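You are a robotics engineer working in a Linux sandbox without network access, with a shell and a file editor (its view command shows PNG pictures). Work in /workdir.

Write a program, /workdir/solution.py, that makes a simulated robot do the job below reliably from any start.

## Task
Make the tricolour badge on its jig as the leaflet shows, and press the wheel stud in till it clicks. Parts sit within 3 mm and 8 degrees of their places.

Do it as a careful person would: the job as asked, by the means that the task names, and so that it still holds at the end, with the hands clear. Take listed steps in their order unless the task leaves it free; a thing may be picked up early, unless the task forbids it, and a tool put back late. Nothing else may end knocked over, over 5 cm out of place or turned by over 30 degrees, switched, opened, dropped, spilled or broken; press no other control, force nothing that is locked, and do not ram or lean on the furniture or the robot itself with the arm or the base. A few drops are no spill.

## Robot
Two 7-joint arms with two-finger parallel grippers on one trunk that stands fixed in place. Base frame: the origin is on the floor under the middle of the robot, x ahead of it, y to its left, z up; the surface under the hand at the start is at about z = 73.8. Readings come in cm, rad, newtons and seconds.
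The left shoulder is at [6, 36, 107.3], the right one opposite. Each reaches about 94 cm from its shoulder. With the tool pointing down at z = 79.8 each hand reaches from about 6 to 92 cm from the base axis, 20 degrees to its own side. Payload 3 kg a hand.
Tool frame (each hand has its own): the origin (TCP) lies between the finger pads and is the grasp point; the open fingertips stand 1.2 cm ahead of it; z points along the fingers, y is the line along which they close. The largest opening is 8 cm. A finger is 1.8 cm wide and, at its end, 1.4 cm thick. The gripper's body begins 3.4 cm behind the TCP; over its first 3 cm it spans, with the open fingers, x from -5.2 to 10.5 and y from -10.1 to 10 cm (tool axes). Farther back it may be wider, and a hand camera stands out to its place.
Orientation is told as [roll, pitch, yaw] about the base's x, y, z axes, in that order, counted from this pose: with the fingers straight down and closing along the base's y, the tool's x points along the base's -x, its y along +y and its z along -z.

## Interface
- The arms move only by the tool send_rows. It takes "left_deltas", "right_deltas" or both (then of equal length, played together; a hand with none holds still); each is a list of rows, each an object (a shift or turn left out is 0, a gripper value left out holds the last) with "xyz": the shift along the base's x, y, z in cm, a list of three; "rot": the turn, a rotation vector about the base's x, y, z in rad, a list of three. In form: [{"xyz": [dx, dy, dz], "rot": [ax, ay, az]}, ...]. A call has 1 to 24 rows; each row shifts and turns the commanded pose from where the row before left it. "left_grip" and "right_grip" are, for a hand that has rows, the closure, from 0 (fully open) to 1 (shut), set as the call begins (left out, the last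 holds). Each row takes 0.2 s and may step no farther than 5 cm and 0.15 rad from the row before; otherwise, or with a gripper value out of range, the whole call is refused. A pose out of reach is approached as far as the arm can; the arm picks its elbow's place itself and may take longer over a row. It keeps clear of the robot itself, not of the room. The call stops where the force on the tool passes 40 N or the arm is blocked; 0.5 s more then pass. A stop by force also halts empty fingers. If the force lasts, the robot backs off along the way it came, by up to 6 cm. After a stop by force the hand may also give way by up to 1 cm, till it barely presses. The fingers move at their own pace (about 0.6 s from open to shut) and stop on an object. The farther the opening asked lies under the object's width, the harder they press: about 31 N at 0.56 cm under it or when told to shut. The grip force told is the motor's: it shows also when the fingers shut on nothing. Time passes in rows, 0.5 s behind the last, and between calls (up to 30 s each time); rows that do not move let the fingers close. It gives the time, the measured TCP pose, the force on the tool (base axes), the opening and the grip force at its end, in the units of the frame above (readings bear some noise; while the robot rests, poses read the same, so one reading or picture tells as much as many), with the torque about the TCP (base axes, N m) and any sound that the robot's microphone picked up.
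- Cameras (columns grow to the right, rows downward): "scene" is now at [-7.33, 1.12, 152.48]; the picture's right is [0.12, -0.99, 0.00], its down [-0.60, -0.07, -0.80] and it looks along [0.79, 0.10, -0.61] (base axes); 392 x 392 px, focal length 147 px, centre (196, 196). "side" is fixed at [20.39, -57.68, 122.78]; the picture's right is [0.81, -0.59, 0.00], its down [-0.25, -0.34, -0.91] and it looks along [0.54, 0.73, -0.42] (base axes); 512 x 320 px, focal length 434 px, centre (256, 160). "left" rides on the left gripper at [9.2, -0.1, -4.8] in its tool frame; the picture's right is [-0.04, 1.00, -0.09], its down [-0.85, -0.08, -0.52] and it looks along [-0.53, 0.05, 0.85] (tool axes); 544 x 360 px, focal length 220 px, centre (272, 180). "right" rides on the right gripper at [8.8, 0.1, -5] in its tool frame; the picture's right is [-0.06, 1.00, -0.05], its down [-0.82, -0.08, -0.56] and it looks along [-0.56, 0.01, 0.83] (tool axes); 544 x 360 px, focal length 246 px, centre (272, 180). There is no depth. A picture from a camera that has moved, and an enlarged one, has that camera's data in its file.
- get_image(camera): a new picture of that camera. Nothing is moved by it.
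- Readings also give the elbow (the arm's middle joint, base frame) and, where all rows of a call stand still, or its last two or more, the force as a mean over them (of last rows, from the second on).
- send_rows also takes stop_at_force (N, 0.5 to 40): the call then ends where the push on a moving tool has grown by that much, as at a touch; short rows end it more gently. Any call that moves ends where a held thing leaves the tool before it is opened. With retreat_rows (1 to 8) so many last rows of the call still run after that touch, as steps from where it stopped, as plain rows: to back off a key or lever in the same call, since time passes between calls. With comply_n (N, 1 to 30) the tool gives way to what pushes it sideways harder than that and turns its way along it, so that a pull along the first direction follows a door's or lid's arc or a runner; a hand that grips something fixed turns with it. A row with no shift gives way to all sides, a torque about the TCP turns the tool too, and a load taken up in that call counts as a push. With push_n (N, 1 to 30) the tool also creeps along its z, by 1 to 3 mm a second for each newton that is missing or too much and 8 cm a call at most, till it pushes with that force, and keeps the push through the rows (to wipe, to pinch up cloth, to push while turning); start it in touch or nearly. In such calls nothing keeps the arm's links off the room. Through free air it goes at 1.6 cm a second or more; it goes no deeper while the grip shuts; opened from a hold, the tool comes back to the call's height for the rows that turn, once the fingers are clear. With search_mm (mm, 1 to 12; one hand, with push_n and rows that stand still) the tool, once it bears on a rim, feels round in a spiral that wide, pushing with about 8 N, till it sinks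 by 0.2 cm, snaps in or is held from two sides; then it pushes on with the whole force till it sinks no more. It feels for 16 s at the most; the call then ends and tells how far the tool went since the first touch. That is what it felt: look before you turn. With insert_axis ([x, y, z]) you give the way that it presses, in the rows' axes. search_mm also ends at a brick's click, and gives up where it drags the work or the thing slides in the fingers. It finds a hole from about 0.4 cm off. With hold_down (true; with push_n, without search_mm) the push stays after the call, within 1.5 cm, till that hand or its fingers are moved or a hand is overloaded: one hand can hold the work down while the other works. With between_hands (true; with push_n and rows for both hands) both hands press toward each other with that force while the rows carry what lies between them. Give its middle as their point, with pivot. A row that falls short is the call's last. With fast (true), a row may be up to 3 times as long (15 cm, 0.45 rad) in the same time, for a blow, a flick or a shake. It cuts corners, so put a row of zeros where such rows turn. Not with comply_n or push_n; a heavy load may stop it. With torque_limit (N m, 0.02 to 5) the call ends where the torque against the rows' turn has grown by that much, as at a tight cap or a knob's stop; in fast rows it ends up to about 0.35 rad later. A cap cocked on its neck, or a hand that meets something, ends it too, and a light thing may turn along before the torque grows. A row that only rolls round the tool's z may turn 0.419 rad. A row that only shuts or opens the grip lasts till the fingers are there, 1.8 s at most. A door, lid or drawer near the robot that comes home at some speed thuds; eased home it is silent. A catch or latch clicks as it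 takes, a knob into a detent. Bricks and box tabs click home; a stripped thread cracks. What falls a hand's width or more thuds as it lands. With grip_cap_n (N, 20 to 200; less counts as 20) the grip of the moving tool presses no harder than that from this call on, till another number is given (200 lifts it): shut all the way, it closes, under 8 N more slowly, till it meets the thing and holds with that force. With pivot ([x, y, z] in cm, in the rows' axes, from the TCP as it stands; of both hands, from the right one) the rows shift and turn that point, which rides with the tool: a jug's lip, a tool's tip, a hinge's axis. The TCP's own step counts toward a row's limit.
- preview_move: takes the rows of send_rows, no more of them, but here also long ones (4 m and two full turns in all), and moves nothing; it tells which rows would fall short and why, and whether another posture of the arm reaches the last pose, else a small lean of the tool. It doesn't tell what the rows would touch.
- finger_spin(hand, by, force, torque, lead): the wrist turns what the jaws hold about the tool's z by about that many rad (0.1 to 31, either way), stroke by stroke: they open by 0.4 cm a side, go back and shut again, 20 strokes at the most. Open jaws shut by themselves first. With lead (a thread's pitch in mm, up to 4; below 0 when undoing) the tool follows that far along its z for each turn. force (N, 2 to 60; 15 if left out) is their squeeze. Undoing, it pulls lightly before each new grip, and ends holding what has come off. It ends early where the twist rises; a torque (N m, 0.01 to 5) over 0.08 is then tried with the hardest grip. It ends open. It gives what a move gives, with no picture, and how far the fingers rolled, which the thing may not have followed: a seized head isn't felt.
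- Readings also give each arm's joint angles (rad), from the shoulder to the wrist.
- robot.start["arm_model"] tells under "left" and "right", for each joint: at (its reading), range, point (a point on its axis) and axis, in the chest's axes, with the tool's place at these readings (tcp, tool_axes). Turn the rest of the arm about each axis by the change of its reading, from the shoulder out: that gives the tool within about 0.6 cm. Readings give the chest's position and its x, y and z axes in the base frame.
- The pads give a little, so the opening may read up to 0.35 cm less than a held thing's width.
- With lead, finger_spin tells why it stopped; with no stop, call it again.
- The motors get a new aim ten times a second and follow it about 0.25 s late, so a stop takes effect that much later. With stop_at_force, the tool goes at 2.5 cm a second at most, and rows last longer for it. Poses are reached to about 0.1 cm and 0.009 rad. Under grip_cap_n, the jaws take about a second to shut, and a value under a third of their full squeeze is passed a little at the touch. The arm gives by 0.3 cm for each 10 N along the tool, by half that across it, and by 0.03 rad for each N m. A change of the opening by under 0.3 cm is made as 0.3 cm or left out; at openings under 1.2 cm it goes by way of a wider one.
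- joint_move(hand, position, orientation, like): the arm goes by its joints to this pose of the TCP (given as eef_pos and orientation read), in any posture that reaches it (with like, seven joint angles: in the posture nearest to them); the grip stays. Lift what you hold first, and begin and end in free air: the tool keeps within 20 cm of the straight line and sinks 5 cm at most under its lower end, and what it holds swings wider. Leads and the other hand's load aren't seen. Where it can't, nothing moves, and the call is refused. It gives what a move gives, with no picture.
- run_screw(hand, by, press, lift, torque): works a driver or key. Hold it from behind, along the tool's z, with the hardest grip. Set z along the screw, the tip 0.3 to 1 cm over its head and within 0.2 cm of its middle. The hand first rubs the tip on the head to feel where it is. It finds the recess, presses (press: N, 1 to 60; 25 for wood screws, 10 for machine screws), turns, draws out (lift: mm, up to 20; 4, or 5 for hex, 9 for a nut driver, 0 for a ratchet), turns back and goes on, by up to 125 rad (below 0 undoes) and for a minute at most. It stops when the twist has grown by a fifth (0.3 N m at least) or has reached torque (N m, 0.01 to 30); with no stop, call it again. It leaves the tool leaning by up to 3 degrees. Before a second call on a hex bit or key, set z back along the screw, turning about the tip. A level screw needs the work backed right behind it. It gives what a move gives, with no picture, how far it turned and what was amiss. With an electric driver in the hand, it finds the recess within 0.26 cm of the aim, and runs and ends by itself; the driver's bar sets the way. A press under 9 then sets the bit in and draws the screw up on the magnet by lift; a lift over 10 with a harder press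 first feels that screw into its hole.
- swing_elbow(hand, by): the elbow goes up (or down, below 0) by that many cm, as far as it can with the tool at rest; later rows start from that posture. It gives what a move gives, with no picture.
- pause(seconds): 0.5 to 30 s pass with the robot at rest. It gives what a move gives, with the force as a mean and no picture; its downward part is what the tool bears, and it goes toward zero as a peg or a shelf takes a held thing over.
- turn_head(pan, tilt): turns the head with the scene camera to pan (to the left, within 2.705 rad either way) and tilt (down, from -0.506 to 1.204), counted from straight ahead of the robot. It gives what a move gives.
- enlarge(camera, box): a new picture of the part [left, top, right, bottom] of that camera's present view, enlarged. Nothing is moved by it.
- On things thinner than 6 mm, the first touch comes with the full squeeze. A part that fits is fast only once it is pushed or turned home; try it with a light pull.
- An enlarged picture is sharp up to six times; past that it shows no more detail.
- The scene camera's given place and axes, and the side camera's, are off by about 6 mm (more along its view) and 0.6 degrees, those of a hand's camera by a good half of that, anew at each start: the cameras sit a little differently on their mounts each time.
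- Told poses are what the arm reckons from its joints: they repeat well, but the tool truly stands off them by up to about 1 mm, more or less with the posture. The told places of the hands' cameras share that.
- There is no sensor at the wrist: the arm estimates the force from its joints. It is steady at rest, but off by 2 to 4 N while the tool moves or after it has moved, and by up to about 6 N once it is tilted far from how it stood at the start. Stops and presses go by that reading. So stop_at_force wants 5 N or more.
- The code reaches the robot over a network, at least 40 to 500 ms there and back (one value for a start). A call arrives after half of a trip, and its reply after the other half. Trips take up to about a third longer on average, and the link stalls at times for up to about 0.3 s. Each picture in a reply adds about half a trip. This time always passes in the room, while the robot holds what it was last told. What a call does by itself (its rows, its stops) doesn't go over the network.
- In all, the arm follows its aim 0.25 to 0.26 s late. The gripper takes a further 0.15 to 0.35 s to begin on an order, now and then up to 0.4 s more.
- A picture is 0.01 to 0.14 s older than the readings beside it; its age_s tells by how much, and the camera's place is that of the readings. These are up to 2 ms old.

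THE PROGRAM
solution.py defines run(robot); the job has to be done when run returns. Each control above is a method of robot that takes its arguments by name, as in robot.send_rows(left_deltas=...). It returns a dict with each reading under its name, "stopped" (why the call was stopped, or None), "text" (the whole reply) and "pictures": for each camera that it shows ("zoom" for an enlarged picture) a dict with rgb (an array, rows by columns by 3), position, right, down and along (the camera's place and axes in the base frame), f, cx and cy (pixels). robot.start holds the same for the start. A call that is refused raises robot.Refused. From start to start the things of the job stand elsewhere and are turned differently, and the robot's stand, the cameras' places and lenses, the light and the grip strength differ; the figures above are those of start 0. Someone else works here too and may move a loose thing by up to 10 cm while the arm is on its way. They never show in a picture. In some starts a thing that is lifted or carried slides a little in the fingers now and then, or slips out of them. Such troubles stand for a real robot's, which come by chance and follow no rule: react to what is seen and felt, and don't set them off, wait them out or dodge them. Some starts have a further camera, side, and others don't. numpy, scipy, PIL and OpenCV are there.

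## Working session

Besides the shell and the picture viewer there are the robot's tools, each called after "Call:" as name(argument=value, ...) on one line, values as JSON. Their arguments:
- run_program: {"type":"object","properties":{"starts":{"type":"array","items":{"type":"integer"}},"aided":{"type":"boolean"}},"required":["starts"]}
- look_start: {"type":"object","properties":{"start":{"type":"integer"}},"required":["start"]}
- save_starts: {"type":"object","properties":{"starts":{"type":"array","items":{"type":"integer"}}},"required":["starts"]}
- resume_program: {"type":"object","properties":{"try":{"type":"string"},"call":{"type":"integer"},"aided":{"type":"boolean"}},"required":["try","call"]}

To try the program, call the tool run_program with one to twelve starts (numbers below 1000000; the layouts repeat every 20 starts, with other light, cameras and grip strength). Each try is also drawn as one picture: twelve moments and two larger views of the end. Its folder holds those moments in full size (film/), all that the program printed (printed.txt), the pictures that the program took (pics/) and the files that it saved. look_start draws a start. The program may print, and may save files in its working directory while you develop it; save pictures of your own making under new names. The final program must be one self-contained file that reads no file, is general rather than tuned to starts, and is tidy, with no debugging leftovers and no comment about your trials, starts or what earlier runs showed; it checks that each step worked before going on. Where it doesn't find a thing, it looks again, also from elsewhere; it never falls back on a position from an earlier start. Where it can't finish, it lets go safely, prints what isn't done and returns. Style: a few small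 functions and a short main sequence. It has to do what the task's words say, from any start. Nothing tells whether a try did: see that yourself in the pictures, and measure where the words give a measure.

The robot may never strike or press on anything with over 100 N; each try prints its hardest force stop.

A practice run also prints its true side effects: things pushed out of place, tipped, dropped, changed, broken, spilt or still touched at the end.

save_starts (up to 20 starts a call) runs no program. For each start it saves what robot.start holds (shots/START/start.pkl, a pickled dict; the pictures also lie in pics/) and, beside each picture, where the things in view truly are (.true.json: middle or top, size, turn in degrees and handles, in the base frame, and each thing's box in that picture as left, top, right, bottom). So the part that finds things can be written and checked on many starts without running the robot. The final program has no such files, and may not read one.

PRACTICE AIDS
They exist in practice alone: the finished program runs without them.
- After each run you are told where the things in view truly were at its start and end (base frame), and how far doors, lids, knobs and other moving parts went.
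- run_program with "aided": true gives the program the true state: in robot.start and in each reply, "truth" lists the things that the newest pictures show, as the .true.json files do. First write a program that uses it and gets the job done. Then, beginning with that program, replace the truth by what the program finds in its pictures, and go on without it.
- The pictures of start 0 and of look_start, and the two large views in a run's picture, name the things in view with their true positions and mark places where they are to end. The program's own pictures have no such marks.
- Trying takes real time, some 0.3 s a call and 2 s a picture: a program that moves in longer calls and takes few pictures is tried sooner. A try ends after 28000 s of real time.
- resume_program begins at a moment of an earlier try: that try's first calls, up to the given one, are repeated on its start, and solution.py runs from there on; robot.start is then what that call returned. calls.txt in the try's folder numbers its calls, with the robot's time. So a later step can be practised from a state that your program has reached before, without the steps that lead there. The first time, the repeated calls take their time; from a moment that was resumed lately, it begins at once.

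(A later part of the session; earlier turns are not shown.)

Call:
run_program(starts=[50,60,61,62,63,64,65,66,67,68,69,70])

```text
start 50: the program ran to its end; ended at 713 s after 382 calls; force stops 0; side effects: none; picture: runs/027_start50/film.png
truly, at the start (base frame, cm): badge back middle [79.0, 28.3, 75.7], turned -103.0 degrees; badge tail middle [62.9, 20.6, 76.2], turned -82.0 degrees; badge tail middle [62.4, 29.6, 75.9], turned -65.0 degrees; badge tail middle [62.6, 25.6, 76.2], turned 110.0 degrees; pleated fan middle [61.8, -6.6, 76.4], turned -94.0 degrees; pleated fan middle [68.6, -7.0, 76.4], turned -94.0 degrees; pleated fan middle [75.3, -7.2, 76.4], turned -47.0 degrees; large rosette middle [58.2, -18.8, 75.8], turned 17.0 degrees; small rosette middle [66.9, -14.4, 75.8], turned 177.0 degrees; wheel stud middle [78.1, -20.7, 76.3], turned 32.0 degrees; rosette board middle [68.4, -11.8, 76.1], turned -94.0 degrees; tail board middle [67.0, 25.7, 75.1], turned -85.0 degrees; badge leaflet middle [91.3, -2.3, 87.5], turned -88.0 degrees; badge jig middle [68.1, 8.7, 76.4], turned -88.0 degrees; white t-shirt middle [75.4, -47.2, 78.1], its own corners (two of the hem, then the upper outer ends) [[75.1, -41.0, 74.8], [75.8, -47.3, 74.8], [66.1, -51.4, 74.7], [83.0, -42.0, 74.7]], the middle of its top edge [75.4, -56.2, 75.0], 19% lying open; laundry tray middle [74.8, -47.1, 77.0], turned -88.0 degrees
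truly, at the end (base frame, cm): badge back middle [72.7, 8.9, 78.1], turned -88.0 degrees; badge tail middle [65.7, 11.6, 78.1], turned -102.0 degrees; badge tail middle [65.1, 8.6, 78.1], turned -88.0 degrees; badge tail middle [65.9, 5.6, 78.1], turned -74.0 degrees; pleated fan middle [75.7, 9.0, 78.8], turned -88.0 degrees; pleated fan middle [72.2, 6.8, 78.8], turned 152.0 degrees; pleated fan middle [72.0, 10.9, 78.8], turned 33.0 degrees; large rosette middle [73.3, 8.8, 79.2], turned 16.0 degrees; small rosette middle [73.3, 8.9, 79.9], turned 171.0 degrees; wheel stud middle [73.3, 8.9, 79.7], turned -97.0 degrees; tail board middle [66.9, 25.7, 75.1], turned -86.0 degrees; white t-shirt middle [75.4, -47.2, 78.1], its own corners (two of the hem, then the upper outer ends) [[75.1, -41.0, 74.8], [75.8, -47.3, 74.8], [66.1, -51.4, 74.7], [83.0, -42.0, 74.7]], the middle of its top edge [75.4, -56.2, 75.0], 19% lying open; laundry tray middle [74.8, -47.1, 77.0], turned -88.0 degrees
The badge is made and its stud has clicked in.

start 60: the program ran to its end; ended at 599 s after 352 calls; force stops 0; side effects: none; picture: runs/027_start60/film.png
truly, at the start (base frame, cm): badge back middle [79.6, 25.0, 75.3], turned -149.0 degrees; badge tail middle [66.9, 29.0, 75.2], turned -111.0 degrees; badge tail middle [66.0, 24.6, 75.2], turned -99.0 degrees; badge tail middle [68.0, 34.0, 75.2], turned -100.0 degrees; pleated fan middle [66.0, -5.9, 75.4], turned -81.0 degrees; pleated fan middle [72.7, -4.9, 75.4], turned -81.0 degrees; pleated fan middle [79.4, -3.8, 75.4], turned -81.0 degrees; large rosette middle [65.4, -20.0, 74.8], turned 54.0 degrees; small rosette middle [78.7, -12.2, 74.8], turned -122.0 degrees; wheel stud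 middle [85.5, -17.9, 74.4], turned -17.0 degrees; tail board middle [71.0, 28.7, 74.1], turned -99.0 degrees; badge jig middle [71.7, 9.8, 75.4], turned -90.0 degrees; rosette board middle [73.6, -9.6, 75.1], turned -81.0 degrees
truly, at the end (base frame, cm): badge back middle [76.3, 9.8, 77.1], turned -89.0 degrees; badge tail middle [69.4, 12.8, 77.1], turned -104.0 degrees; badge tail middle [68.7, 9.8, 77.1], turned -91.0 degrees; badge tail middle [69.4, 6.7, 77.1], turned -76.0 degrees; pleated fan middle [75.7, 11.9, 77.8], turned 29.0 degrees; pleated fan middle [79.3, 9.8, 77.8], turned -89.0 degrees; pleated fan middle [75.8, 7.7, 77.8], turned 151.0 degrees; large rosette middle [77.0, 9.7, 78.2], turned 73.0 degrees; small rosette middle [77.0, 9.8, 78.9], turned -113.0 degrees; wheel stud middle [76.9, 9.8, 78.7], turned -116.0 degrees; tail board middle [71.0, 28.7, 74.1], turned -99.0 degrees
The badge is made and its stud has clicked in.

start 61: the program ran to its end; ended at 894 s after 441 calls; force stops 0; side effects: none; picture: runs/027_start61/film.png
truly, at the start (base frame, cm): badge back middle [75.0, 15.2, 76.7], turned -134.0 degrees; badge tail middle [59.7, 17.3, 76.7], turned -98.0 degrees; badge tail middle [61.0, 22.5, 76.7], turned -93.0 degrees; badge tail middle [60.8, 27.1, 76.7], turned 75.0 degrees; pleated fan middle [58.0, -11.2, 76.9], turned -96.0 degrees; pleated fan middle [64.8, -11.8, 76.9], turned -96.0 degrees; pleated fan middle [71.5, -12.5, 76.9], turned -96.0 degrees; large rosette middle [53.5, -23.9, 76.3], turned -59.0 degrees; small rosette middle [65.4, -21.6, 76.8], turned 120.0 degrees; wheel stud middle [70.0, -28.0, 75.6], turned 159.0 degrees; rosette board middle [64.4, -16.6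, 76.6], turned -96.0 degrees; tail board middle [65.1, 21.4, 75.7], turned -97.0 degrees; badge jig middle [64.0, 3.0, 76.9], turned -103.0 degrees; white t-shirt middle [66.6, -54.8, 78.7], its own corners (two of the hem, then the upper outer ends) [[67.0, -48.6, 75.3], [67.0, -54.9, 75.3], [56.9, -58.0, 75.3], [74.7, -50.5, 75.3]], the middle of its top edge [65.6, -63.8, 75.5], 19% lying open; laundry tray middle [66.0, -54.6, 77.5], turned -94.0 degrees; badge leaflet middle [92.9, -0.4, 88.0], turned -94.0 degrees
truly, at the end (base frame, cm): badge back middle [68.4, 2.0, 78.6], turned -103.0 degrees; badge tail middle [62.5, 6.5, 78.7], turned -118.0 degrees; badge tail middle [61.1, 3.6, 78.7], turned -103.0 degrees; badge tail middle [61.0, 0.5, 78.7], turned -89.0 degrees; pleated fan middle [67.5, 0.1, 79.3], turned 136.0 degrees; pleated fan middle [71.4, 1.3, 79.3], turned -103.0 degrees; pleated fan middle [68.4, 4.1, 79.3], turned 16.0 degrees; large rosette middle [69.0, 1.9, 79.8], turned -68.0 degrees; small rosette middle [69.0, 1.9, 80.5], turned 122.0 degrees; wheel stud middle [69.1, 1.8, 80.2], turned 98.0 degrees; white t-shirt middle [66.6, -54.8, 78.7], its own corners (two of the hem, then the upper outer ends) [[67.0, -48.6, 75.3], [67.0, -54.9, 75.3], [56.9, -58.0, 75.3], [74.7, -50.5, 75.3]], the middle of its top edge [65.6, -63.8, 75.5], 19% lying open; laundry tray middle [66.0, -54.6, 77.5], turned -94.0 degrees; tail board middle [65.1, 21.4, 75.7], turned -97.0 degrees; rosette board middle [64.4, -16.6, 76.6], turned -95.0 degrees
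The badge is made and its stud has clicked in.

start 62: the program ran to its end; ended at 500 s after 340 calls; force stops 0; side effects: none; picture: runs/027_start62/film.png
truly, at the start (base frame, cm): badge back middle [83.3, 26.1, 74.7], turned -84.0 degrees; badge tail middle [67.1, 12.0, 75.5], turned 97.0 degrees; badge tail middle [67.0, 21.8, 75.5], turned -92.0 degrees; badge tail middle [67.0, 16.9, 75.5], turned -81.0 degrees; pleated fan middle [66.6, -15.8, 75.7], turned -96.0 degrees; pleated fan middle [73.4, -16.5, 75.7], turned -96.0 degrees; pleated fan middle [80.1, -17.3, 75.7], turned -136.0 degrees; large rosette middle [62.2, -29.3, 75.1], turned -127.0 degrees; small rosette middle [73.9, -26.2, 75.6], turned -96.0 degrees; wheel stud middle [62.2, -18.7, 74.8], turned -147.0 degrees; tail board middle [71.7, 16.9, 74.5], turned -90.0 degrees; rosette board middle [73.0, -21.3, 75.4], turned -96.0 degrees; badge jig middle [70.7, -0.5, 75.7], turned -96.0 degrees
truly, at the end (base frame, cm): badge back middle [75.2, -0.9, 77.4], turned -96.0 degrees; badge tail middle [68.7, 2.8, 77.5], turned -110.0 degrees; badge tail middle [67.7, -0.2, 77.5], turned -96.0 degrees; badge tail middle [68.1, -3.3, 77.5], turned -82.0 degrees; pleated fan middle [75.0, 1.2, 78.1], turned 23.0 degrees; pleated fan middle [78.3, -1.2, 78.1], turned -95.0 degrees; pleated fan middle [74.5, -2.9, 78.1], turned 144.0 degrees; large rosette middle [75.9, -1.0, 78.6], turned -125.0 degrees; small rosette middle [75.9, -1.0, 79.3], turned -97.0 degrees; wheel stud middle [75.9, -1.0, 79.0], turned -130.0 degrees
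The badge is made and its stud has clicked in.

start 63: the program ran to its end; ended at 515 s after 346 calls; force stops 0; side effects: none; picture: runs/027_start63/film.png
truly, at the start (base frame, cm): badge back middle [75.9, 8.9, 76.4], turned 59.0 degrees; badge tail middle [62.9, 13.8, 76.7], turned -99.0 degrees; badge tail middle [63.2, 19.0, 76.7], turned -88.0 degrees; badge tail middle [63.2, 9.3, 76.7], turned -91.0 degrees; pleated fan middle [57.4, -20.5, 76.9], turned -94.0 degrees; pleated fan middle [64.2, -21.0, 76.9], turned -94.0 degrees; pleated fan middle [71.0, -21.4, 76.9], turned -94.0 degrees; large rosette middle [55.1, -33.9, 76.2], turned 35.0 degrees; small rosette middle [69.6, -33.4, 76.2], turned -92.0 degrees; wheel stud middle [75.9, -33.2, 75.5], turned -154.0 degrees; rosette board middle [64.0, -25.8, 76.6], turned -94.0 degrees; tail board middle [67.6, 14.0, 75.6], turned -91.0 degrees; badge jig middle [66.0, -6.6, 76.9], turned -93.0 degrees; flag middle [75.3, 48.0, 76.6], its own corners [[72.2, 40.6, 75.2], [69.5, 50.3, 74.8], [70.2, 56.8, 74.8], [84.7, 44.4, 74.9]], 36% lying open; badge leaflet middle [92.2, 2.3, 88.0], turned -96.0 degrees; white t-shirt middle [68.5, -61.0, 78.6], its own corners (two of the hem, then the upper outer ends) [[68.7, -54.8, 75.3], [68.9, -61.1, 75.3], [59.0, -64.6, 75.2], [76.4, -56.4, 75.2]], the middle of its top edge [67.9, -70.1, 75.5], 19% lying open
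truly, at the end (base frame, cm): badge back middle [70.6, -6.9, 78.5], turned -92.0 degrees; badge tail middle [63.9, -3.5, 78.6], turned -107.0 degrees; badge tail middle [63.1, -6.5, 78.6], turned -93.0 degrees; badge tail middle [63.6, -9.5, 78.6], turned -79.0 degrees; pleated fan middle [70.0, -4.8, 79.3], turned 27.0 degrees; pleated fan middle [73.7, -7.0, 79.3], turned -92.0 degrees; pleated fan middle [70.0, -9.0, 79.3], turned 149.0 degrees; large rosette middle [71.2, -7.0, 79.7], turned 36.0 degrees; small rosette middle [71.3, -6.9, 80.4], turned -93.0 degrees; wheel stud middle [71.2, -6.9, 80.2], turned -117.0 degrees; rosette board middle [64.0, -25.8, 76.6], turned -94.0 degrees; white t-shirt middle [68.5, -61.0, 78.6], its own corners (two of the hem, then the upper outer ends) [[68.7, -54.8, 75.3], [68.9, -61.1, 75.3], [59.0, -64.6, 75.2], [76.4, -56.4, 75.2]], the middle of its top edge [67.9, -70.1, 75.5], 19% lying open; flag middle [75.3, 48.0, 76.6], its own corners [[72.2, 40.6, 75.2], [69.5, 50.3, 74.8], [70.2, 56.8, 74.8], [84.7, 44.4, 74.9]], 36% lying open; laundry tray middle [67.9, -60.9, 77.5], turned -92.0 degrees
The badge is made and its stud has clicked in.

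start 64: the program ran to its end; ended at 645 s after 374 calls; force stops 0; side effects: none; picture: runs/027_start64/film.png
truly, at the start (base frame, cm): badge back middle [75.9, 34.5, 76.2], turned 42.0 degrees; badge tail middle [61.9, 25.2, 76.5], turned -83.0 degrees; badge tail middle [64.3, 35.1, 76.5], turned -105.0 degrees; badge tail middle [63.0, 29.6, 76.5], turned -109.0 degrees; pleated fan middle [62.4, -8.4, 76.7], turned -74.0 degrees; pleated fan middle [68.9, -6.5, 76.7], turned -74.0 degrees; pleated fan middle [75.5, -4.7, 76.7], turned -74.0 degrees; large rosette middle [58.9, -20.2, 75.2], turned 84.0 degrees; small rosette middle [70.1, -17.7, 76.1], turned -23.0 degrees; wheel stud middle [80.3, -19.6, 75.8], turned 162.0 degrees; rosette board middle [70.4, -11.1, 76.4], turned -74.0 degrees; tail board middle [67.3, 29.3, 75.5], turned -100.0 degrees; badge jig middle [67.3, 8.7, 76.7], turned -83.0 degrees; flag middle [73.1, 62.9, 76.4], its own corners [[70.8, 55.1, 75.0], [67.1, 64.6, 74.7], [67.2, 71.1, 74.7], [82.9, 60.1, 74.7]], 36% lying open
truly, at the end (base frame, cm): badge back middle [71.8, 9.3, 78.4], turned -83.0 degrees; badge tail middle [64.6, 11.4, 78.5], turned -97.0 degrees; badge tail middle [64.3, 8.3, 78.5], turned -83.0 degrees; badge tail middle [65.4, 5.4, 78.5], turned -69.0 degrees; pleated fan middle [71.5, 7.2, 79.1], turned 158.0 degrees; pleated fan middle [71.1, 11.3, 79.1], turned 38.0 degrees; pleated fan middle [74.9, 9.7, 79.1], turned -84.0 degrees; large rosette middle [72.5, 9.5, 79.5], turned 86.0 degrees; small rosette middle [72.5, 9.4, 80.2], turned -22.0 degrees; wheel stud middle [72.5, 9.4, 80.0], turned 143.0 degrees; tail board middle [67.3, 29.3, 75.5], turned -100.0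 degrees; white t-shirt middle [76.7, -46.3, 78.4], its own corners (two of the hem, then the upper outer ends) [[76.3, -40.1, 75.1], [77.1, -46.4, 75.1], [67.6, -50.8, 75.1], [84.2, -41.0, 75.1]], the middle of its top edge [76.9, -55.4, 75.3], 19% lying open
The badge is made and its stud has clicked in.

start 65: the program ran to its end; ended at 571 s after 377 calls; force stops 0; side effects: none; picture: runs/027_start65/film.png
truly, at the start (base frame, cm): badge back middle [71.9, 15.3, 75.9], turned -101.0 degrees; badge tail middle [57.6, 25.4, 76.2], turned -92.0 degrees; badge tail middle [58.6, 15.8, 76.2], turned -87.0 degrees; badge tail middle [58.5, 20.7, 76.2], turned -86.0 degrees; pleated fan middle [52.2, -11.5, 76.4], turned -110.0 degrees; pleated fan middle [59.0, -11.5, 76.4], turned -120.0 degrees; pleated fan middle [65.8, -11.5, 76.4], turned -113.0 degrees; large rosette middle [52.8, -24.7, 75.9], turned 97.0 degrees; small rosette middle [62.2, -27.4, 75.0], turned -177.0 degrees; wheel stud middle [68.4, -23.2, 76.3], turned 127.0 degrees; tail board middle [62.6, 20.9, 75.1], turned -87.0 degrees; rosette board middle [59.2, -16.3, 76.1], turned -90.0 degrees; badge jig middle [62.2, 2.9, 76.4], turned -89.0 degrees; badge leaflet middle [89.4, 5.4, 87.5], turned -89.0 degrees; white t-shirt middle [65.2, -53.3, 78.1], its own corners (two of the hem, then the upper outer ends) [[65.3, -47.1, 74.8], [65.6, -53.4, 74.8], [55.7, -57.1, 74.8], [73.1, -48.5, 74.8]], the middle of its top edge [64.7, -62.3, 75.0], 19% lying open; laundry tray middle [64.6, -53.2, 77.0], turned -91.0 degrees
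truly, at the end (base frame, cm): badge back middle [66.8, 2.9, 78.1], turned -89.0 degrees; badge tail middle [59.8, 5.8, 78.1], turned -103.0 degrees; badge tail middle [59.2, 2.8, 78.1], turned -90.0 degrees; badge tail middle [59.9, -0.2, 78.1], turned -76.0 degrees; pleated fan middle [66.2, 4.9, 78.8], turned 30.0 degrees; pleated fan middle [69.8, 2.9, 78.8], turned -89.0 degrees; pleated fan middle [66.2, 0.8, 78.8], turned 150.0 degrees; large rosette middle [67.4, 2.9, 79.2], turned 100.0 degrees; small rosette middle [67.4, 2.9, 79.9], turned -120.0 degrees; wheel stud middle [67.4, 2.9, 79.7], turned -140.0 degrees; white t-shirt middle [65.2, -53.3, 78.1], its own corners (two of the hem, then the upper outer ends) [[65.3, -47.1, 74.8], [65.6, -53.4, 74.8], [55.7, -57.1, 74.8], [73.1, -48.5, 74.8]], the middle of its top edge [64.7, -62.3, 75.0], 19% lying open; laundry tray middle [64.6, -53.2, 77.0], turned -91.0 degrees; tail board middle [62.6, 20.9, 75.1], turned -87.0 degrees; rosette board middle [59.2, -16.3, 76.1], turned -90.0 degrees; flag middle [70.0, 55.9, 76.1], its own corners [[67.1, 48.3, 74.7], [64.2, 58.0, 74.3], [64.8, 64.6, 74.3], [79.6, 52.4, 74.4]], 36% lying open
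The badge is made and its stud has clicked in.

start 66: the program ran to its end; ended at 686 s after 404 calls; force stops 0; side effects: none; picture: runs/027_start66/film.png
truly, at the start (base frame, cm): badge back middle [74.8, 22.0, 76.3], turned 77.0 degrees; badge tail middle [63.6, 16.1, 76.3], turned -78.0 degrees; badge tail middle [65.1, 11.6, 76.3], turned 85.0 degrees; badge tail middle [62.3, 21.3, 76.3], turned 105.0 degrees; pleated fan middle [64.1, -17.5, 76.5], turned -102.0 degrees; pleated fan middle [70.7, -18.9, 76.5], turned -137.0 degrees; pleated fan middle [77.4, -20.2, 76.5], turned -102.0 degrees; large rosette middle [76.7, -34.0, 75.8], turned -167.0 degrees; small rosette middle [65.7, -26.0, 76.0], turned 165.0 degrees; wheel stud middle [82.2, -20.2, 75.5], turned 37.0 degrees; tail board middle [67.9, 17.0, 75.2], turned -78.0 degrees; badge jig middle [69.0, -4.1, 76.5], turned -107.0 degrees; rosette board middle [69.9, -23.6, 76.2], turned -102.0 degrees
truly, at the end (base frame, cm): badge back middle [73.3, -5.5, 78.1], turned -107.0 degrees; badge tail middle [67.6, -0.5, 78.2], turned -121.0 degrees; badge tail middle [66.1, -3.3, 78.2], turned -107.0 degrees; badge tail middle [65.9, -6.4, 78.2], turned -93.0 degrees; pleated fan middle [76.2, -6.4, 78.9], turned -107.0 degrees; pleated fan middle [73.3, -3.3, 78.9], turned 13.0 degrees; pleated fan middle [72.2, -7.3, 78.9], turned 132.0 degrees; large rosette middle [73.9, -5.8, 79.3], turned -164.0 degrees; small rosette middle [73.9, -5.7, 80.0], turned 166.0 degrees; wheel stud middle [73.9, -5.7, 79.8], turned -111.0 degrees; rosette board middle [69.9, -23.6, 76.2], turned -102.0 degrees
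The badge is made and its stud has clicked in.

start 67: the program ran to its end; ended at 663 s after 404 calls; force stops 0; side effects: none; picture: runs/027_start67/film.png
truly, at the start (base frame, cm): badge back middle [74.2, 24.4, 74.7], turned 96.0 degrees; badge tail middle [60.8, 23.9, 75.1], turned 68.0 degrees; badge tail middle [60.2, 19.2, 75.1], turned 64.0 degrees; badge tail middle [59.8, 14.0, 75.1], turned -94.0 degrees; pleated fan middle [49.8, -18.1, 75.3], turned -83.0 degrees; pleated fan middle [56.5, -17.2, 75.3], turned -83.0 degrees; pleated fan middle [63.1, -16.0, 75.3], turned -29.0 degrees; large rosette middle [48.4, -28.0, 74.8], turned 23.0 degrees; small rosette middle [58.5, -30.4, 74.6], turned -145.0 degrees; wheel stud middle [69.5, -26.1, 75.2], turned 24.0 degrees; rosette board middle [57.3, -21.9, 75.0], turned -83.0 degrees; tail board middle [64.4, 18.5, 74.0], turned -99.0 degrees; badge jig middle [63.1, -0.2, 75.3], turned -95.0 degrees; badge leaflet middle [87.8, -13.1, 86.4], turned -91.0 degrees; light switch rocker middle [105.1, 30.0, 123.4], turned to 7.0 degrees (shut -7.0, open 7.0)
truly, at the end (base frame, cm): badge back middle [67.6, -0.6, 76.9], turned -95.0 degrees; badge tail middle [61.0, 3.1, 77.0], turned -108.0 degrees; badge tail middle [60.1, 0.2, 77.0], turned -95.0 degrees; badge tail middle [60.5, -3.0, 77.0], turned -80.0 degrees; pleated fan middle [66.9, -2.6, 77.7], turned 144.0 degrees; pleated fan middle [67.2, 1.5, 77.7], turned 24.0 degrees; pleated fan middle [70.7, -0.8, 77.7], turned -94.0 degrees; large rosette middle [68.2, -0.6, 78.1], turned 22.0 degrees; small rosette middle [68.2, -0.6, 78.8], turned -149.0 degrees; wheel stud middle [68.3, -0.6, 78.5], turned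 -25.0 degrees; white t-shirt middle [60.8, -57.0, 77.0], its own corners (two of the hem, then the upper outer ends) [[61.4, -50.8, 73.6], [61.2, -57.2, 73.6], [51.0, -59.9, 73.6], [69.0, -53.0, 73.6]], the middle of its top edge [59.5, -66.0, 73.8], 19% lying open; rosette board middle [57.2, -21.9, 75.0], turned -82.0 degrees; laundry tray middle [60.2, -56.8, 75.9], turned -96.0 degrees; tail board middle [64.4, 18.5, 74.0], turned -99.0 degrees
truly, parts that move: light switch rocker turns from -7 (shut) to 7 (open) degrees: 7 at the start, 7 to 7 on the way, 7 at the end
The badge is made and its stud has clicked in.

start 68: the program ran to its end; ended at 819 s after 400 calls; force stops 0; side effects: none; picture: runs/027_start68/film.png
truly, at the start (base frame, cm): badge back middle [83.3, 22.0, 74.3], turned 93.0 degrees; badge tail middle [63.9, 27.1, 75.5], turned -102.0 degrees; badge tail middle [65.8, 36.2, 75.5], turned -106.0 degrees; badge tail middle [65.2, 31.3, 75.5], turned -98.0 degrees; pleated fan middle [65.6, -5.4, 75.7], turned -105.0 degrees; pleated fan middle [72.1, -7.1, 75.7], turned -105.0 degrees; pleated fan middle [78.7, -8.8, 75.7], turned -105.0 degrees; large rosette middle [61.0, -12.4, 75.2], turned -110.0 degrees; small rosette middle [72.1, -19.1, 75.2], turned -37.0 degrees; wheel stud middle [86.5, -6.6, 74.4], turned -110.0 degrees; tail board middle [69.0, 30.4, 74.5], turned -104.0 degrees; rosette board middle [71.1, -11.8, 75.4], turned -105.0 degrees; badge jig middle [73.4, 10.1, 75.7], turned -105.0 degrees; white t-shirt middle [77.7, -45.4, 77.4], its own corners (two of the hem, then the upper outer ends) [[77.4, -39.2, 74.1], [78.1, -45.5, 74.1], [68.5, -49.7, 74.1], [85.3, -40.2, 74.1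]], the middle of its top edge [77.7, -54.5, 74.3], 19% lying open; laundry tray middle [77.1, -45.3, 76.3], turned -88.0 degrees
truly, at the end (base frame, cm): badge back middle [77.8, 8.9, 77.4], turned -105.0 degrees; badge tail middle [71.9, 13.7, 77.5], turned -119.0 degrees; badge tail middle [70.5, 10.9, 77.5], turned -106.0 degrees; badge tail middle [70.4, 7.8, 77.5], turned -91.0 degrees; pleated fan middle [77.8, 11.1, 78.1], turned 16.0 degrees; pleated fan middle [76.8, 7.1, 78.1], turned 134.0 degrees; pleated fan middle [80.8, 8.2, 78.1], turned -105.0 degrees; large rosette middle [78.6, 8.8, 78.5], turned -109.0 degrees; small rosette middle [78.5, 8.8, 79.2], turned 0.0 degrees; wheel stud middle [78.5, 8.8, 79.0], turned 179.0 degrees; tail board middle [69.0, 30.4, 74.5], turned -104.0 degrees
The badge is made and its stud has clicked in.

start 69: the program ran to its end; ended at 832 s after 458 calls; force stops 0; side effects: none; picture: runs/027_start69/film.png
truly, at the start (base frame, cm): badge back middle [80.3, 10.7, 75.6], turned 58.0 degrees; badge tail middle [69.9, 17.7, 75.9], turned -95.0 degrees; badge tail middle [69.8, 22.6, 75.9], turned 102.0 degrees; badge tail middle [69.0, 13.2, 75.9], turned 71.0 degrees; pleated fan middle [62.2, -15.1, 76.1], turned -102.0 degrees; pleated fan middle [68.9, -16.4, 76.1], turned -66.0 degrees; pleated fan middle [75.5, -17.9, 76.1], turned -102.0 degrees; large rosette middle [58.7, -30.2, 74.7], turned -122.0 degrees; small rosette middle [68.4, -26.2, 75.9], turned -102.0 degrees; wheel stud middle [75.1, -25.1, 76.0], turned -166.0 degrees; rosette board middle [68.0, -21.2, 75.8], turned -102.0 degrees; badge jig middle [69.8, -1.8, 76.1], turned -96.0 degrees; tail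 board middle [74.2, 17.3, 74.8], turned -95.0 degrees; flag middle [83.2, 50.2, 75.8], its own corners [[79.6, 43.0, 74.4], [77.5, 52.9, 74.0], [78.6, 59.3, 74.0], [92.4, 46.0, 74.1]], 36% lying open
truly, at the end (base frame, cm): badge back middle [74.3, -2.2, 77.8], turned -95.0 degrees; badge tail middle [67.7, 1.4, 77.8], turned -110.0 degrees; badge tail middle [66.8, -1.5, 77.8], turned -96.0 degrees; badge tail middle [67.1, -4.7, 77.8], turned -81.0 degrees; pleated fan middle [77.3, -2.5, 78.5], turned -96.0 degrees; pleated fan middle [73.9, -0.1, 78.5], turned 25.0 degrees; pleated fan middle [73.5, -4.2, 78.5], turned 145.0 degrees; large rosette middle [74.9, -2.2, 78.9], turned -124.0 degrees; small rosette middle [74.9, -2.3, 79.6], turned -94.0 degrees; wheel stud middle [74.9, -2.3, 79.4], turned -127.0 degrees; white t-shirt middle [69.3, -58.2, 77.8], its own corners (two of the hem, then the upper outer ends) [[69.9, -52.0, 74.5], [69.7, -58.3, 74.5], [59.6, -61.1, 74.4], [77.5, -54.1, 74.4]], the middle of its top edge [68.1, -67.1, 74.7], 19% lying open; laundry tray middle [68.7, -58.0, 76.7], turned -96.0 degrees; rosette board middle [68.0, -21.2, 75.8], turned -102.0 degrees
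The badge is made and its stud has clicked in.

start 70: the program ran to its end; ended at 1355 s after 753 calls; force stops 0; side effects: none; picture: runs/027_start70/film.png
truly, at the start (base frame, cm): badge back middle [79.0, 28.3, 75.6], turned -103.0 degrees; badge tail middle [62.9, 20.6, 76.1], turned -82.0 degrees; badge tail middle [62.4, 29.6, 75.8], turned -65.0 degrees; badge tail middle [62.6, 25.6, 76.1], turned 110.0 degrees; pleated fan middle [61.8, -6.6, 76.3], turned -94.0 degrees; pleated fan middle [68.6, -7.0, 76.3], turned -94.0 degrees; pleated fan middle [75.3, -7.2, 76.3], turned -47.0 degrees; large rosette middle [58.2, -18.8, 75.7], turned 17.0 degrees; small rosette middle [66.9, -14.4, 75.7], turned 177.0 degrees; wheel stud middle [78.1, -20.7, 76.3], turned 32.0 degrees; rosette board middle [68.4, -11.8, 76.0], turned -94.0 degrees; tail board middle [67.0, 25.7, 75.1], turned -85.0 degrees; badge jig middle [68.1, 8.7, 76.3], turned -88.0 degrees; badge leaflet middle [91.3, -2.3, 87.5], turned -88.0 degrees
truly, at the end (base frame, cm): badge back middle [72.7, 8.9, 78.0], turned -88.0 degrees; badge tail middle [65.7, 11.7, 78.1], turned -102.0 degrees; badge tail middle [65.2, 8.6, 78.1], turned -88.0 degrees; badge tail middle [65.9, 5.6, 78.1], turned -74.0 degrees; pleated fan middle [72.2, 6.8, 78.7], turned 153.0 degrees; pleated fan middle [75.7, 9.0, 78.7], turned -89.0 degrees; pleated fan middle [72.1, 11.0, 78.7], turned 30.0 degrees; large rosette middle [73.3, 8.9, 79.2], turned 17.0 degrees; small rosette middle [73.3, 8.9, 79.9], turned -180.0 degrees; wheel stud middle [73.3, 8.9, 79.6], turned 132.0 degrees; tail board middle [67.2, 25.4, 75.1], turned -84.0 degrees; white t-shirt middle [76.4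, -47.4, 78.0], its own corners (two of the hem, then the upper outer ends) [[76.2, -41.1, 74.7], [76.7, -47.5, 74.7], [67.1, -51.6, 74.7], [84.0, -42.3, 74.7]], the middle of its top edge [76.1, -56.6, 75.0], 19% lying open
The badge is made and its stud has clicked in.
```

```bash
cd /workdir; cp -r src dev/src_v6; python dev/brief.py 027 'NONE|NOTSEAT|!! [^D]|i\(.*i\(|Error|PRESS F|DRAG|OVERT|limit' | cut -c1-260; for d in runs/027*; do grep -m2 TABLE $d/log.txt | tail -1; done | tr '\n' ';'
```

```text
== 027_start50
[118] white tail left c0.58 #42:0.62 !! it isn't where it was #43:0.53 #44:0.63 #45:0.68
== 027_start60
== 027_start61
[279] large rosette right c0.31 #113:0.63 [290]the held thing left the tool; the commanded pose i !! the held thing left the tool; the comman jm #114:0.46 #115:0.64 #116NONE(large rosette 0.0) #117:0.48
== 027_start62
== 027_start63
== 027_start64
== 027_start65
[92] white tail left c0.01 #37:0.7 !! it isn't where it was #38:0.54 #39:0.71 #40:0.75
[286] small rosette right c0.31 #123NONE(small rosette 0.03) !! it isn't where it was #124:0.5 #125:0.63 #126NONE(small rosette 0.07) #127:0.58
== 027_start66
== 027_start67
== 027_start68
[325] wheel stud right c12.59 #139:0.6 #140NONE(wheel stud 0.18) #141:0.61
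[349] wheel stud left c2.94 #142:0.58 #147NONE(small rosette 0.27) [367]stop #151NONE(small rosette 0.25) i(-.11,.24,2.98|2,-0|j.48) #154:0.44 S(.09,.15|0,-0|j.55h.37) OK [396]F [-4.9, 1.9, 14.7]['heard: snap'] PRESS True
== 027_start69
[39] back left c5.79 #14:0.62 [50]the held thing left the tool; the commanded pose i !! the held thing left the tool; the comman #15:0.72 #16:0.59 #17:0.53
[65] back left c7.15 #18:0.65 i(.03,.02,.35|8,0|j.64) i(-.04,-.05,.02|1,0|j.65) S(.08,-.02|0,-0|j.76) OK pv pv
[336] small rosette right c0.64 #130:0.68 [347]the held thing left the tool; the commanded pose i !! the held thing left the tool; the comman #131:0.5 #132:0.62 #133NONE(small rosette 0.21) #134:0.61
[390] wheel stud right c5.21 #151:0.7 [401]the held thing left the tool; the commanded pose i !! the held thing left the tool; the comman #152:0.48 #153:0.6 #154:0.77
== 027_start70
[120] white tail left c0.58 #41:0.66 !! it isn't where it was #42:0.58 #43:0.62 #44:0.64
[361] wheel stud right c15.38 #145:0.7 !! it isn't where it was #146:0.54 #147:0.61 #148:0.66
[378] wheel stud right c4.89 #149:0.73 [385]the arm was blocked (hand on something outside); t !! the arm was blocked (hand on something o jm #150:0.56 #151:0.57 #152:0.67
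[401] wheel stud right c5.99 #153:0.71 [408]the arm was blocked; the commanded pose is now the !! the arm was blocked; the commanded pose  jm #154:0.55 #155:0.58 #156:0.65
repeats [11]
TABLE 74.11 -> 74.27;TABLE 73.11 -> 73.28;TABLE 74.79 -> 74.83;TABLE 73.47 -> 73.59;TABLE 74.8 -> 74.77;TABLE 74.66 -> 74.59;TABLE 74.27 -> 74.27;TABLE 74.33 -> 74.31;TABLE 73.0 -> 73.16;TABLE 73.4 -> 73.55;TABLE 73.89 -> 73.93;TABLE 74.06 -> 74.22;
```

```bash
cd /workdir; grep -A400 "PLAN \[361\]" runs/027_start70/log.txt | grep -E "PLAN|STOP|pick" | cut -c1-230 | head -50; grep -B1 -A5 "PLAN \[92\]" runs/027_start65/log.txt | cut -c1-200;  grep -A3 "PLAN \[118\]" runs/027_start50/log.txt | cut -c1-200; grep "survey white" runs/027_start50/log.txt runs/027_start65/log.txt
```

```text
PLAN [361] wheel stud right cost 15.38 grip [-0.69  0.14  0.44] w 2.6 c 7.78 pick [ 77.96 -21.87  75.84   0.21   0.05   0.03] place [48.69  1.23 76.21 -0.15 -0.14  3.61] real 818
  #145 move_part/pick wheel stud: [0.38 0.7 ] [ 77.29 -21.15  76.39] tilt 90.0 yaw 123.3 d [-0.97  0.35  1.22]
PLAN [378] wheel stud right cost 4.89 grip [-0.61  0.    1.13] w 2.4 c 2.95 pick [ 76.27 -21.7   77.03   0.46  -0.74   3.7 ] place [73.16  8.31 81.94  0.7   0.02  1.6 ] real 839
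  #149 move_part/pick wheel stud: [0.73] [ 77.37 -21.22  76.41] tilt 89.6v yaw -26.6 d [ 0.14 -0.11 -0.  ]
     [385] t=629.6 right 4 rows {} -> [ 76.48 -21.87  77.7 ] F [-0.1, -0.7, 2.2] gap 3.42 STOP stopped in row 4 (right hand): the arm was blocked (hand on something outside); the commanded pose is now the  
PLAN [401] wheel stud right cost 5.99 grip [-0.61  0.    1.13] w 2.4 c 2.95 pick [ 76.27 -21.65  76.98   0.46  -0.74   3.7 ] place [72.85  8.39 81.94  0.61 -0.33  1.08] real 878
  #153 move_part/pick wheel stud: [0.71] [ 77.38 -21.21  76.41] tilt 89.6v yaw 40.8 d [ 0.15 -0.15  0.04]
     [408] t=678.5 right 5 rows {} -> [ 76.43 -21.93  77.64] F [0.4, -0.6, 0.0] gap 3.42 STOP stopped in row 5 (right hand): the arm was blocked; the commanded pose is now the measured one 
PLAN [424] wheel stud right cost 7.48 grip [-0.61  0.    1.13] w 2.4 c 2.95 pick [ 76.25 -21.65  76.99   0.46  -0.74   3.7 ] place [73.15  8.31 81.94  0.7   0.02  1.6 ] real 921
  #157 move_part/pick wheel stud: [0.74] [ 77.37 -21.22  76.4 ] tilt 89.7v yaw -43.7 d [ 0.16 -0.16  0.02]
     [433] t=729.9 right 12 rows {} -> [ 76.84 -21.78  77.84] F [-1.2, -1.4, 0.8] gap 3.42 STOP stopped in row 3 (right hand): the arm was blocked (hand on something outside); the commanded pose is now the  
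PLAN [449] wheel stud right cost 8.59 grip [-0.61  0.    1.13] w 2.4 c 2.95 pick [ 76.27 -21.68  76.97   0.46  -0.74   3.7 ] place [72.86  8.39 81.94  0.61 -0.33  1.08] real 996
  #161 move_part/pick wheel stud: [0.72] [ 77.37 -21.22  76.44] tilt 89.6v yaw 95.7 d [ 0.15 -0.14  0.09]
     [456] t=779.0 right 3 rows {} -> [ 76.51 -21.8   77.67] F [0.4, -1.0, 1.1] gap 3.42 STOP stopped in row 3 (right hand): the arm was blocked (hand on something outside); the commanded pose is now the  
PLAN [472] wheel stud right cost 10.08 grip [-0.61  0.    1.13] w 2.4 c 2.95 pick [ 76.27 -21.69  76.98   0.46  -0.74   3.7 ] place [73.18  8.41 81.94  0.7   0.03  1.6 ] real 1032
  #165 move_part/pick wheel stud: [0.73] [ 77.38 -21.19  76.41] tilt 89.6v yaw -41.8 d [ 0.15 -0.09  0.04]
     [481] t=830.3 right 11 rows {} -> [ 76.77 -21.71  77.84] F [-0.6, -1.8, 1.0] gap 3.42 STOP stopped in row 9 (right hand): the arm was blocked (hand on something outside); the commanded pose is now the  
PLAN [497] wheel stud right cost 11.19 grip [-0.61  0.    1.13] w 2.4 c 2.95 pick [ 76.25 -21.61  77.04   0.46  -0.74   3.7 ] place [72.84  8.35 81.94  0.61 -0.33  1.08] real 1113
  #169 move_part/pick wheel stud: [0.73] [ 77.35 -21.2   76.39] tilt 89.7v yaw -23.5 d [ 0.14 -0.18 -0.04]
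     [505] t=878.2 right 5 rows {} -> [ 76.43 -21.88  77.51] F [-0.9, -0.7, 1.5] gap 3.42 STOP stopped in row 2 (right hand): the arm was blocked (hand on something outside); the commanded pose is now the  
PLAN [521] wheel stud right cost 12.30 grip [-0.61  0.    1.13] w 2.4 c 2.95 pick [ 76.28 -21.61  76.95   0.46  -0.74   3.7 ] place [72.64  9.31 81.94 -0.43 -0.55 -0.66] real 1151
  #173 move_part/pick wheel stud: [0.74] [ 77.37 -21.22  76.43] tilt 89.6v yaw -11.8 d [ 0.13 -0.2   0.1 ]
     [530] t=929.2 right 10 rows {} -> [ 76.81 -21.77  77.69] F [-0.5, -0.6, 0.8] gap 3.42 STOP stopped in row 10 (right hand): the arm was blocked (hand on something outside); the commanded pose is now the 
PLAN [546] wheel stud right cost 13.68 grip [-0.61  0.    1.13] w 2.4 c 2.95 pick [ 76.26 -21.65  77.     0.46  -0.74   3.7 ] place [73.17  8.33 81.94  0.7   0.03  1.6 ] real 1204
  #177 move_part/pick wheel stud: [0.73] [ 77.36 -21.2   76.43] tilt 89.6v yaw -50.2 d [ 0.14 -0.14  0.04]
     [553] t=978.3 right 4 rows {} -> [ 76.45 -21.8   77.53] F [-0.9, 0.1, 1.4] gap 3.42 STOP stopped in row 4 (right hand): the arm was blocked (hand on something outside); the commanded pose is now the  
PLAN [569] wheel stud right cost 14.79 grip [-0.61  0.    1.13] w 2.4 c 2.95 pick [ 76.27 -21.66  76.99   0.46  -0.74   3.7 ] place [72.84  8.4  81.94  0.61 -0.33  1.08] real 1235
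  #181 move_part/pick wheel stud: [0.73] [ 77.4  -21.19  76.42] tilt 89.6v yaw 103.8 d [ 0.17 -0.12  0.05]
     [577] t=1027.6 right 4 rows {} -> [ 76.44 -21.75  77.4 ] F [0.0, 0.1, 1.2] gap 3.42 STOP stopped in row 4 (right hand): the arm was blocked (hand on something outside); the commanded pose is now the  
PLAN [593] wheel stud right cost 15.91 grip [-0.61  0.    1.13] w 2.4 c 2.95 pick [ 76.2  -21.71  77.05   0.46  -0.74   3.7 ] place [72.65  9.31 81.94 -0.43 -0.55 -0.66] real 1270
  #185 move_part/pick wheel stud: [0.74] [ 77.37 -21.22  76.46] tilt 89.6v yaw -46.4 d [ 0.21 -0.11  0.02]
     [602] t=1079.3 right 6 rows {} -> [ 76.49 -21.86  77.46] F [1.8, 0.6, 0.5] gap 3.42 STOP stopped in row 5 (right hand): the arm was blocked (hand on something outside); the commanded pose is now the  
PLAN [618] wheel stud right cost 17.28 grip [-0.61  0.    1.13] w 2.4 c 2.95 pick [ 76.27 -21.62  77.02   0.46  -0.74   3.7 ] place [73.12  8.33 81.94  0.7   0.03  1.6 ] real 1310
  #189 move_part/pick wheel stud: [0.74] [ 77.37 -21.19  76.43] tilt 89.6v yaw -43.5 d [ 0.14 -0.16  0.01]
     [626] t=1127.5 right 4 rows {} -> [ 76.52 -21.79  77.31] F [-0.2, 0.0, 1.7] gap 3.42 STOP stopped in row 4 (right hand): the arm was blocked (hand on something outside); the commanded pose is now the  
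PLAN [642] wheel stud right cost 18.39 grip [-0.61  0.    1.13] w 2.4 c 2.95 pick [ 76.26 -21.66  76.98   0.46  -0.74   3.7 ] place [72.83  8.46 81.94  0.62 -0.33  1.08] real 1346
  #193 move_part/pick wheel stud: [0.71] [ 77.37 -21.21  76.41] tilt 89.7v yaw -46.2 d [ 0.16 -0.15  0.05]
     [651] t=1178.1 right 5 rows {} -> [ 76.65 -21.87  77.44] F [-1.2, 0.1, 1.2] gap 3.42 STOP stopped in row 3 (right hand): the arm was blocked (hand on something outside); the commanded pose is now the  
PLAN [667] wheel stud right cost 19.52 grip [-0.61  0.    1.13] w 2.4 c 2.95 pick [ 76.27 -21.67  77.     0.46  -0.74   3.7 ] place [72.69  9.32 81.94 -0.43 -0.55 -0.66] real 1389
  #197 move_part/pick wheel stud: [0.74] [ 77.39 -21.21  76.45] tilt 89.6v yaw -38.8 d [ 0.16 -0.13  0.05]
     [687] t=1249.9 right 6 rows {'stop_at_force': 8} -> [72.35  9.75 84.12] F [-0.4, 0.2, 2.5] gap 2.27 STOP stopped in row 6 (right hand): the force on the tool changed by as much as was asked; the commanded pose now l 
     [694] t=1257.8 right 5 rows {'stop_at_force': 8} -> [72.47  9.57 84.08] F [-0.5, -0.5, 1.5] gap 2.27 STOP stopped in row 5 (right hand): the force on the tool changed by as much as was asked; the commanded pose now l 
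     [702] t=1267.1 right 5 rows {'stop_at_force': 8} -> [72.21  9.86 84.1 ] F [0.0, -0.6, 2.4] gap 2.27 STOP stopped in row 5 (right hand): the force on the tool changed by as much as was asked; the commanded pose now l 
     [709] t=1275.1 right 6 rows {'stop_at_force': 8} -> [72.42  9.8  84.04] F [-0.7, -0.8, 3.2] gap 2.27 STOP stopped in row 6 (right hand): the force on the tool changed by as much as was asked; the commanded pose now l 
     [716] t=1283.2 right 5 rows {'stop_at_force': 8} -> [72.15  9.68 83.98] F [-0.5, -0.6, 1.9] gap 2.27 STOP stopped in row 5 (right hand): the force on the tool changed by as much as was asked; the commanded pose now l 
SEAT green tail True [0. 0. 0.] [-0.    0.    0.38]
PLAN [92] white tail left cost 0.01 grip [-5.7   0.    1.05] w 2.0 c 0.00 pick [58.31 15.46 76.29  0.   -0.    0.06] place [58.42  2.76 79.65 -0.    0.1   0.02] real 178
     [94] t=131.7 left 1 rows {'grip_cap_n': 20, 'left_grip': 0.625} -> [58.36 15.47 81.16] F [1.8, -0.8, 0.6] gap 3.0  
  #037 move_part/pick white tail: [0.7] [63.29 16.08 76.03] tilt 0.0 yaw 3.4 d [-0.71  0.28  0.79]
white tail: it isn't where it was
     [96] t=133.0 left 1 rows {'grip_cap_n': 20, 'left_grip': 0.55} -> [58.36 15.47 81.17] F [1.8, -0.9, 0.6] gap 3.6  
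  #038 look_afresh/find jig: [0.54] [67.51  2.81 77.78] tilt 0.2 yaw 0.9 d [ 0.08 -0.09  0.  ]
PLAN [118] white tail left cost 0.58 grip [-5.49  0.    1.03] w 2.0 c 0.50 pick [61.37 29.32 76.67 -0.08  0.01  0.43] place [64.5   8.65 79.66 -0.01  0.28  0.04] real 264
     [120] t=213.0 left 1 rows {'grip_cap_n': 20, 'left_grip': 0.625} -> [61.41 29.36 81.67] F [-1.1, 4.5, 0.9] gap 3.01  
  #042 move_part/pick white tail: [0.05 0.62] [64.13 34.68 75.13] tilt 0.0 yaw 54.9 d [-2.3   3.03 -1.27]
white tail: it isn't where it was
runs/027_start50/log.txt:  #003 run/survey white tail: [0.15 0.2 ] NONE [ 75.37 -42.91  74.21] tilt 6.2 yaw -176.4 d [ 0.67 -2.13 -1.75]
runs/027_start50/log.txt:  #016 run/survey white tail: [0.05 0.73] [66.56 31.67 76.11] tilt 8.7 yaw 25.4 d [8.64 4.52 0.15]
runs/027_start65/log.txt:  #003 run/survey white tail: [0.11 0.2 ] NONE [ 72.3  -47.31  75.72] tilt 5.0 yaw 0.3 d [ 6.63 -0.92 -0.4 ]
runs/027_start65/log.txt:  #013 run/survey white tail: [0.67] [63.62 15.94 75.88] tilt 4.2 yaw 4.0 d [ 0.16  0.19 -0.23]
```

```bash
cd /workdir; grep -A14 "PLAN \[39\]" runs/027_start69/log.txt | cut -c1-200;  grep -A32 "PLAN \[65\]" runs/027_start69/log.txt | grep -v "feel error" | cut -c1-200
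```

```text
PLAN [39] back left cost 5.79 grip [0.64 1.11 1.93] w 4.0 c 3.00 pick [78.86 10.34 77.21  0.14 -0.06  0.47] place [75.69 -1.22 79.44 -0.14  0.1  -2.19] real 82
     [41] t=72.7 left 1 rows {'grip_cap_n': 20, 'left_grip': 0.375} -> [78.79 10.33 82.2 ] F [-0.3, -0.4, -0.3] gap 4.99  
  #014 move_part/pick back: [0.62] [79.72 11.04 75.25] tilt 6.8 yaw 147.6 d [-0.09 -0.02  0.03]
     [44] t=78.1 left 12 rows {'stop_at_force': 8} -> [78.73 10.21 77.97] F [-1.0, 0.7, -0.2] gap 4.99  
     feel error [-0.11 -0.05  0.03  0.06  0.13 -0.21]
     touch [-0.1, 0.8, -0.4] [ 0.04  0.09 -0.  ]
     [48] t=84.9 left 1 rows {'grip_cap_n': 20, 'left_grip': 1.0} -> [78.86 10.38 77.36] F [-1.1, 1.2, 3.8] gap 4.06  
     [50] t=88.7 left 24 rows {} -> [78.43  8.59 81.61] F [-0.4, 0.9, 0.4] gap 2.26 STOP stopped in row 7 (left hand): the held thing left the tool; the commanded pose is now the measured one 
back: stopped in row 7 (left hand): the held thing left the tool; the commanded pose is now the measured one
     [51] t=89.7 left 1 rows {'grip_cap_n': 20, 'left_grip': 1.0} -> [78.44  8.6  81.63] F [-0.5, 0.1, 0.2] gap 0.0  
     [52] t=91.0 left 1 rows {'grip_cap_n': 20, 'left_grip': 0.925} -> [78.43  8.6  81.62] F [-0.4, 0.2, 0.2] gap 0.59  
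  #015 look_afresh/find jig: [0.72] [74.91 -2.41 77.42] tilt 0.1 yaw -5.4 d [-0.03 -0.15 -0.01]
TABLE 73.93 -> 73.93
  #016 look_afresh/find tail board: [0.59] [74.2  17.36 73.77] tilt 0.0 yaw -5.1 d [-0.    0.   -0.16]
  #017 look_afresh/find back: [0.3  0.53] [79.33 10.17 75.22] tilt 7.0 yaw 135.3 d [ 0.    1.3  -4.23]
PLAN [65] back left cost 7.15 grip [0.64 1.11 1.93] w 4.0 c 3.00 pick [78.26  9.66 77.21  0.13 -0.08  0.26] place [75.65 -1.36 79.44 -0.14  0.1  -2.19] real 129
     [67] t=122.7 left 1 rows {'grip_cap_n': 20, 'left_grip': 0.375} -> [78.24  9.63 82.15] F [-0.2, 1.0, 0.1] gap 4.95  
  #018 move_part/pick back: [0.65] [79.26 10.11 75.24] tilt 7.4 yaw 135.4 d [-0.07 -0.06  0.02]
     [70] t=128.1 left 12 rows {'stop_at_force': 8} -> [78.31  9.56 77.99] F [-0.5, 0.5, 0.1] gap 4.95  
     touch [1.1, -2.1, -0.7] [-0.02 -0.08  0.  ]
     [74] t=135.1 left 1 rows {'grip_cap_n': 20, 'left_grip': 1.0} -> [78.22  9.51 77.35] F [0.7, -2.0, 1.5] gap 4.06  
  #019 insert/check_hold back: [0.48] [74.83 -2.29 80.09] tilt 0.3 yaw -5.2 d [-0.12  0.    0.03]
  #020 check_hold/check_jig jig: [0.62] [74.85 -2.38 77.35] tilt 0.3 yaw -5.7 d [-0.06  0.03 -0.08]
     rel [-0.04  0.08  2.74] [0.05 0.02 0.47] 
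  #021 line_up/check_hold back: [0.47 0.47] [74.81 -2.42 78.61] tilt 0.4 yaw -6.2 d [ 0.01 -0.01  0.01]
  #022 check_hold/check_jig jig: [0.53] [74.85 -2.38 77.37] tilt 0.3 yaw -5.7 d [ 0.   -0.01  0.02]
     rel [-0.04 -0.04  1.24] [-0.14  0.05 -0.48] 
     [80] t=147.9 left 3 rows {'stop_at_force': 8} -> [75.72 -1.24 80.33] F [0.1, -0.3, -1.7] gap 4.06  
     [81] t=149.4 left 3 rows {'stop_at_force': 8} -> [75.62 -1.24 79.99] F [0.5, 0.2, -1.5] gap 4.06  
     [82] t=151.0 left 3 rows {'stop_at_force': 8} -> [75.66 -1.31 79.83] F [0.2, 1.0, -0.6] gap 4.06  
     [83] t=152.6 left 4 rows {'stop_at_force': 8} -> [75.75 -1.17 79.57] F [1.0, 2.4, 2.3] gap 4.06  
  #023 insert/check_hold back: [0.5] [74.88 -2.37 77.72] tilt 7.9 yaw -5.8 d [-0.07 -0.09  0.16]
  #024 check_hold/check_jig jig: [0.64] [74.84 -2.38 77.37] tilt 0.2 yaw -5.7 d [-0.01 -0.   -0.  ]
     rel [0.03 0.02 0.35] [-6.44  4.26  0.17] 
  #025 line_up/check_hold back: [0.52] [74.91 -2.38 78.53] tilt 4.9 yaw -5.6 d [ 0.08  0.07 -0.14]
  #026 check_hold/check_jig jig: [0.6] [74.82 -2.38 77.35] tilt 0.2 yaw -5.7 d [-0.02  0.   -0.02]
     rel [0.08 0.01 1.19] [ 4.11 -2.98  0.12] 
  #027 line_up/check_hold back: [0.52] [74.74 -2.45 78.6 ] tilt 0.3 yaw -6.1 d [-0.02  0.    0.04]
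  #028 check_hold/check_jig jig: [0.58] [74.8  -2.38 77.36] tilt 0.2 yaw -5.7 d [-0.02  0.    0.01]
     rel [-0.06 -0.08  1.24] [-0.21 -0.42 -0.36] 
     [90] t=161.7 left 3 rows {'stop_at_force': 8} -> [75.5  -1.47 80.22] F [0.0, 0.5, 0.4] gap 4.06  
     [91] t=163.0 left 2 rows {'stop_at_force': 8} -> [75.53 -1.46 80.14] F [-0.3, 0.0, 0.3] gap 4.06  
```

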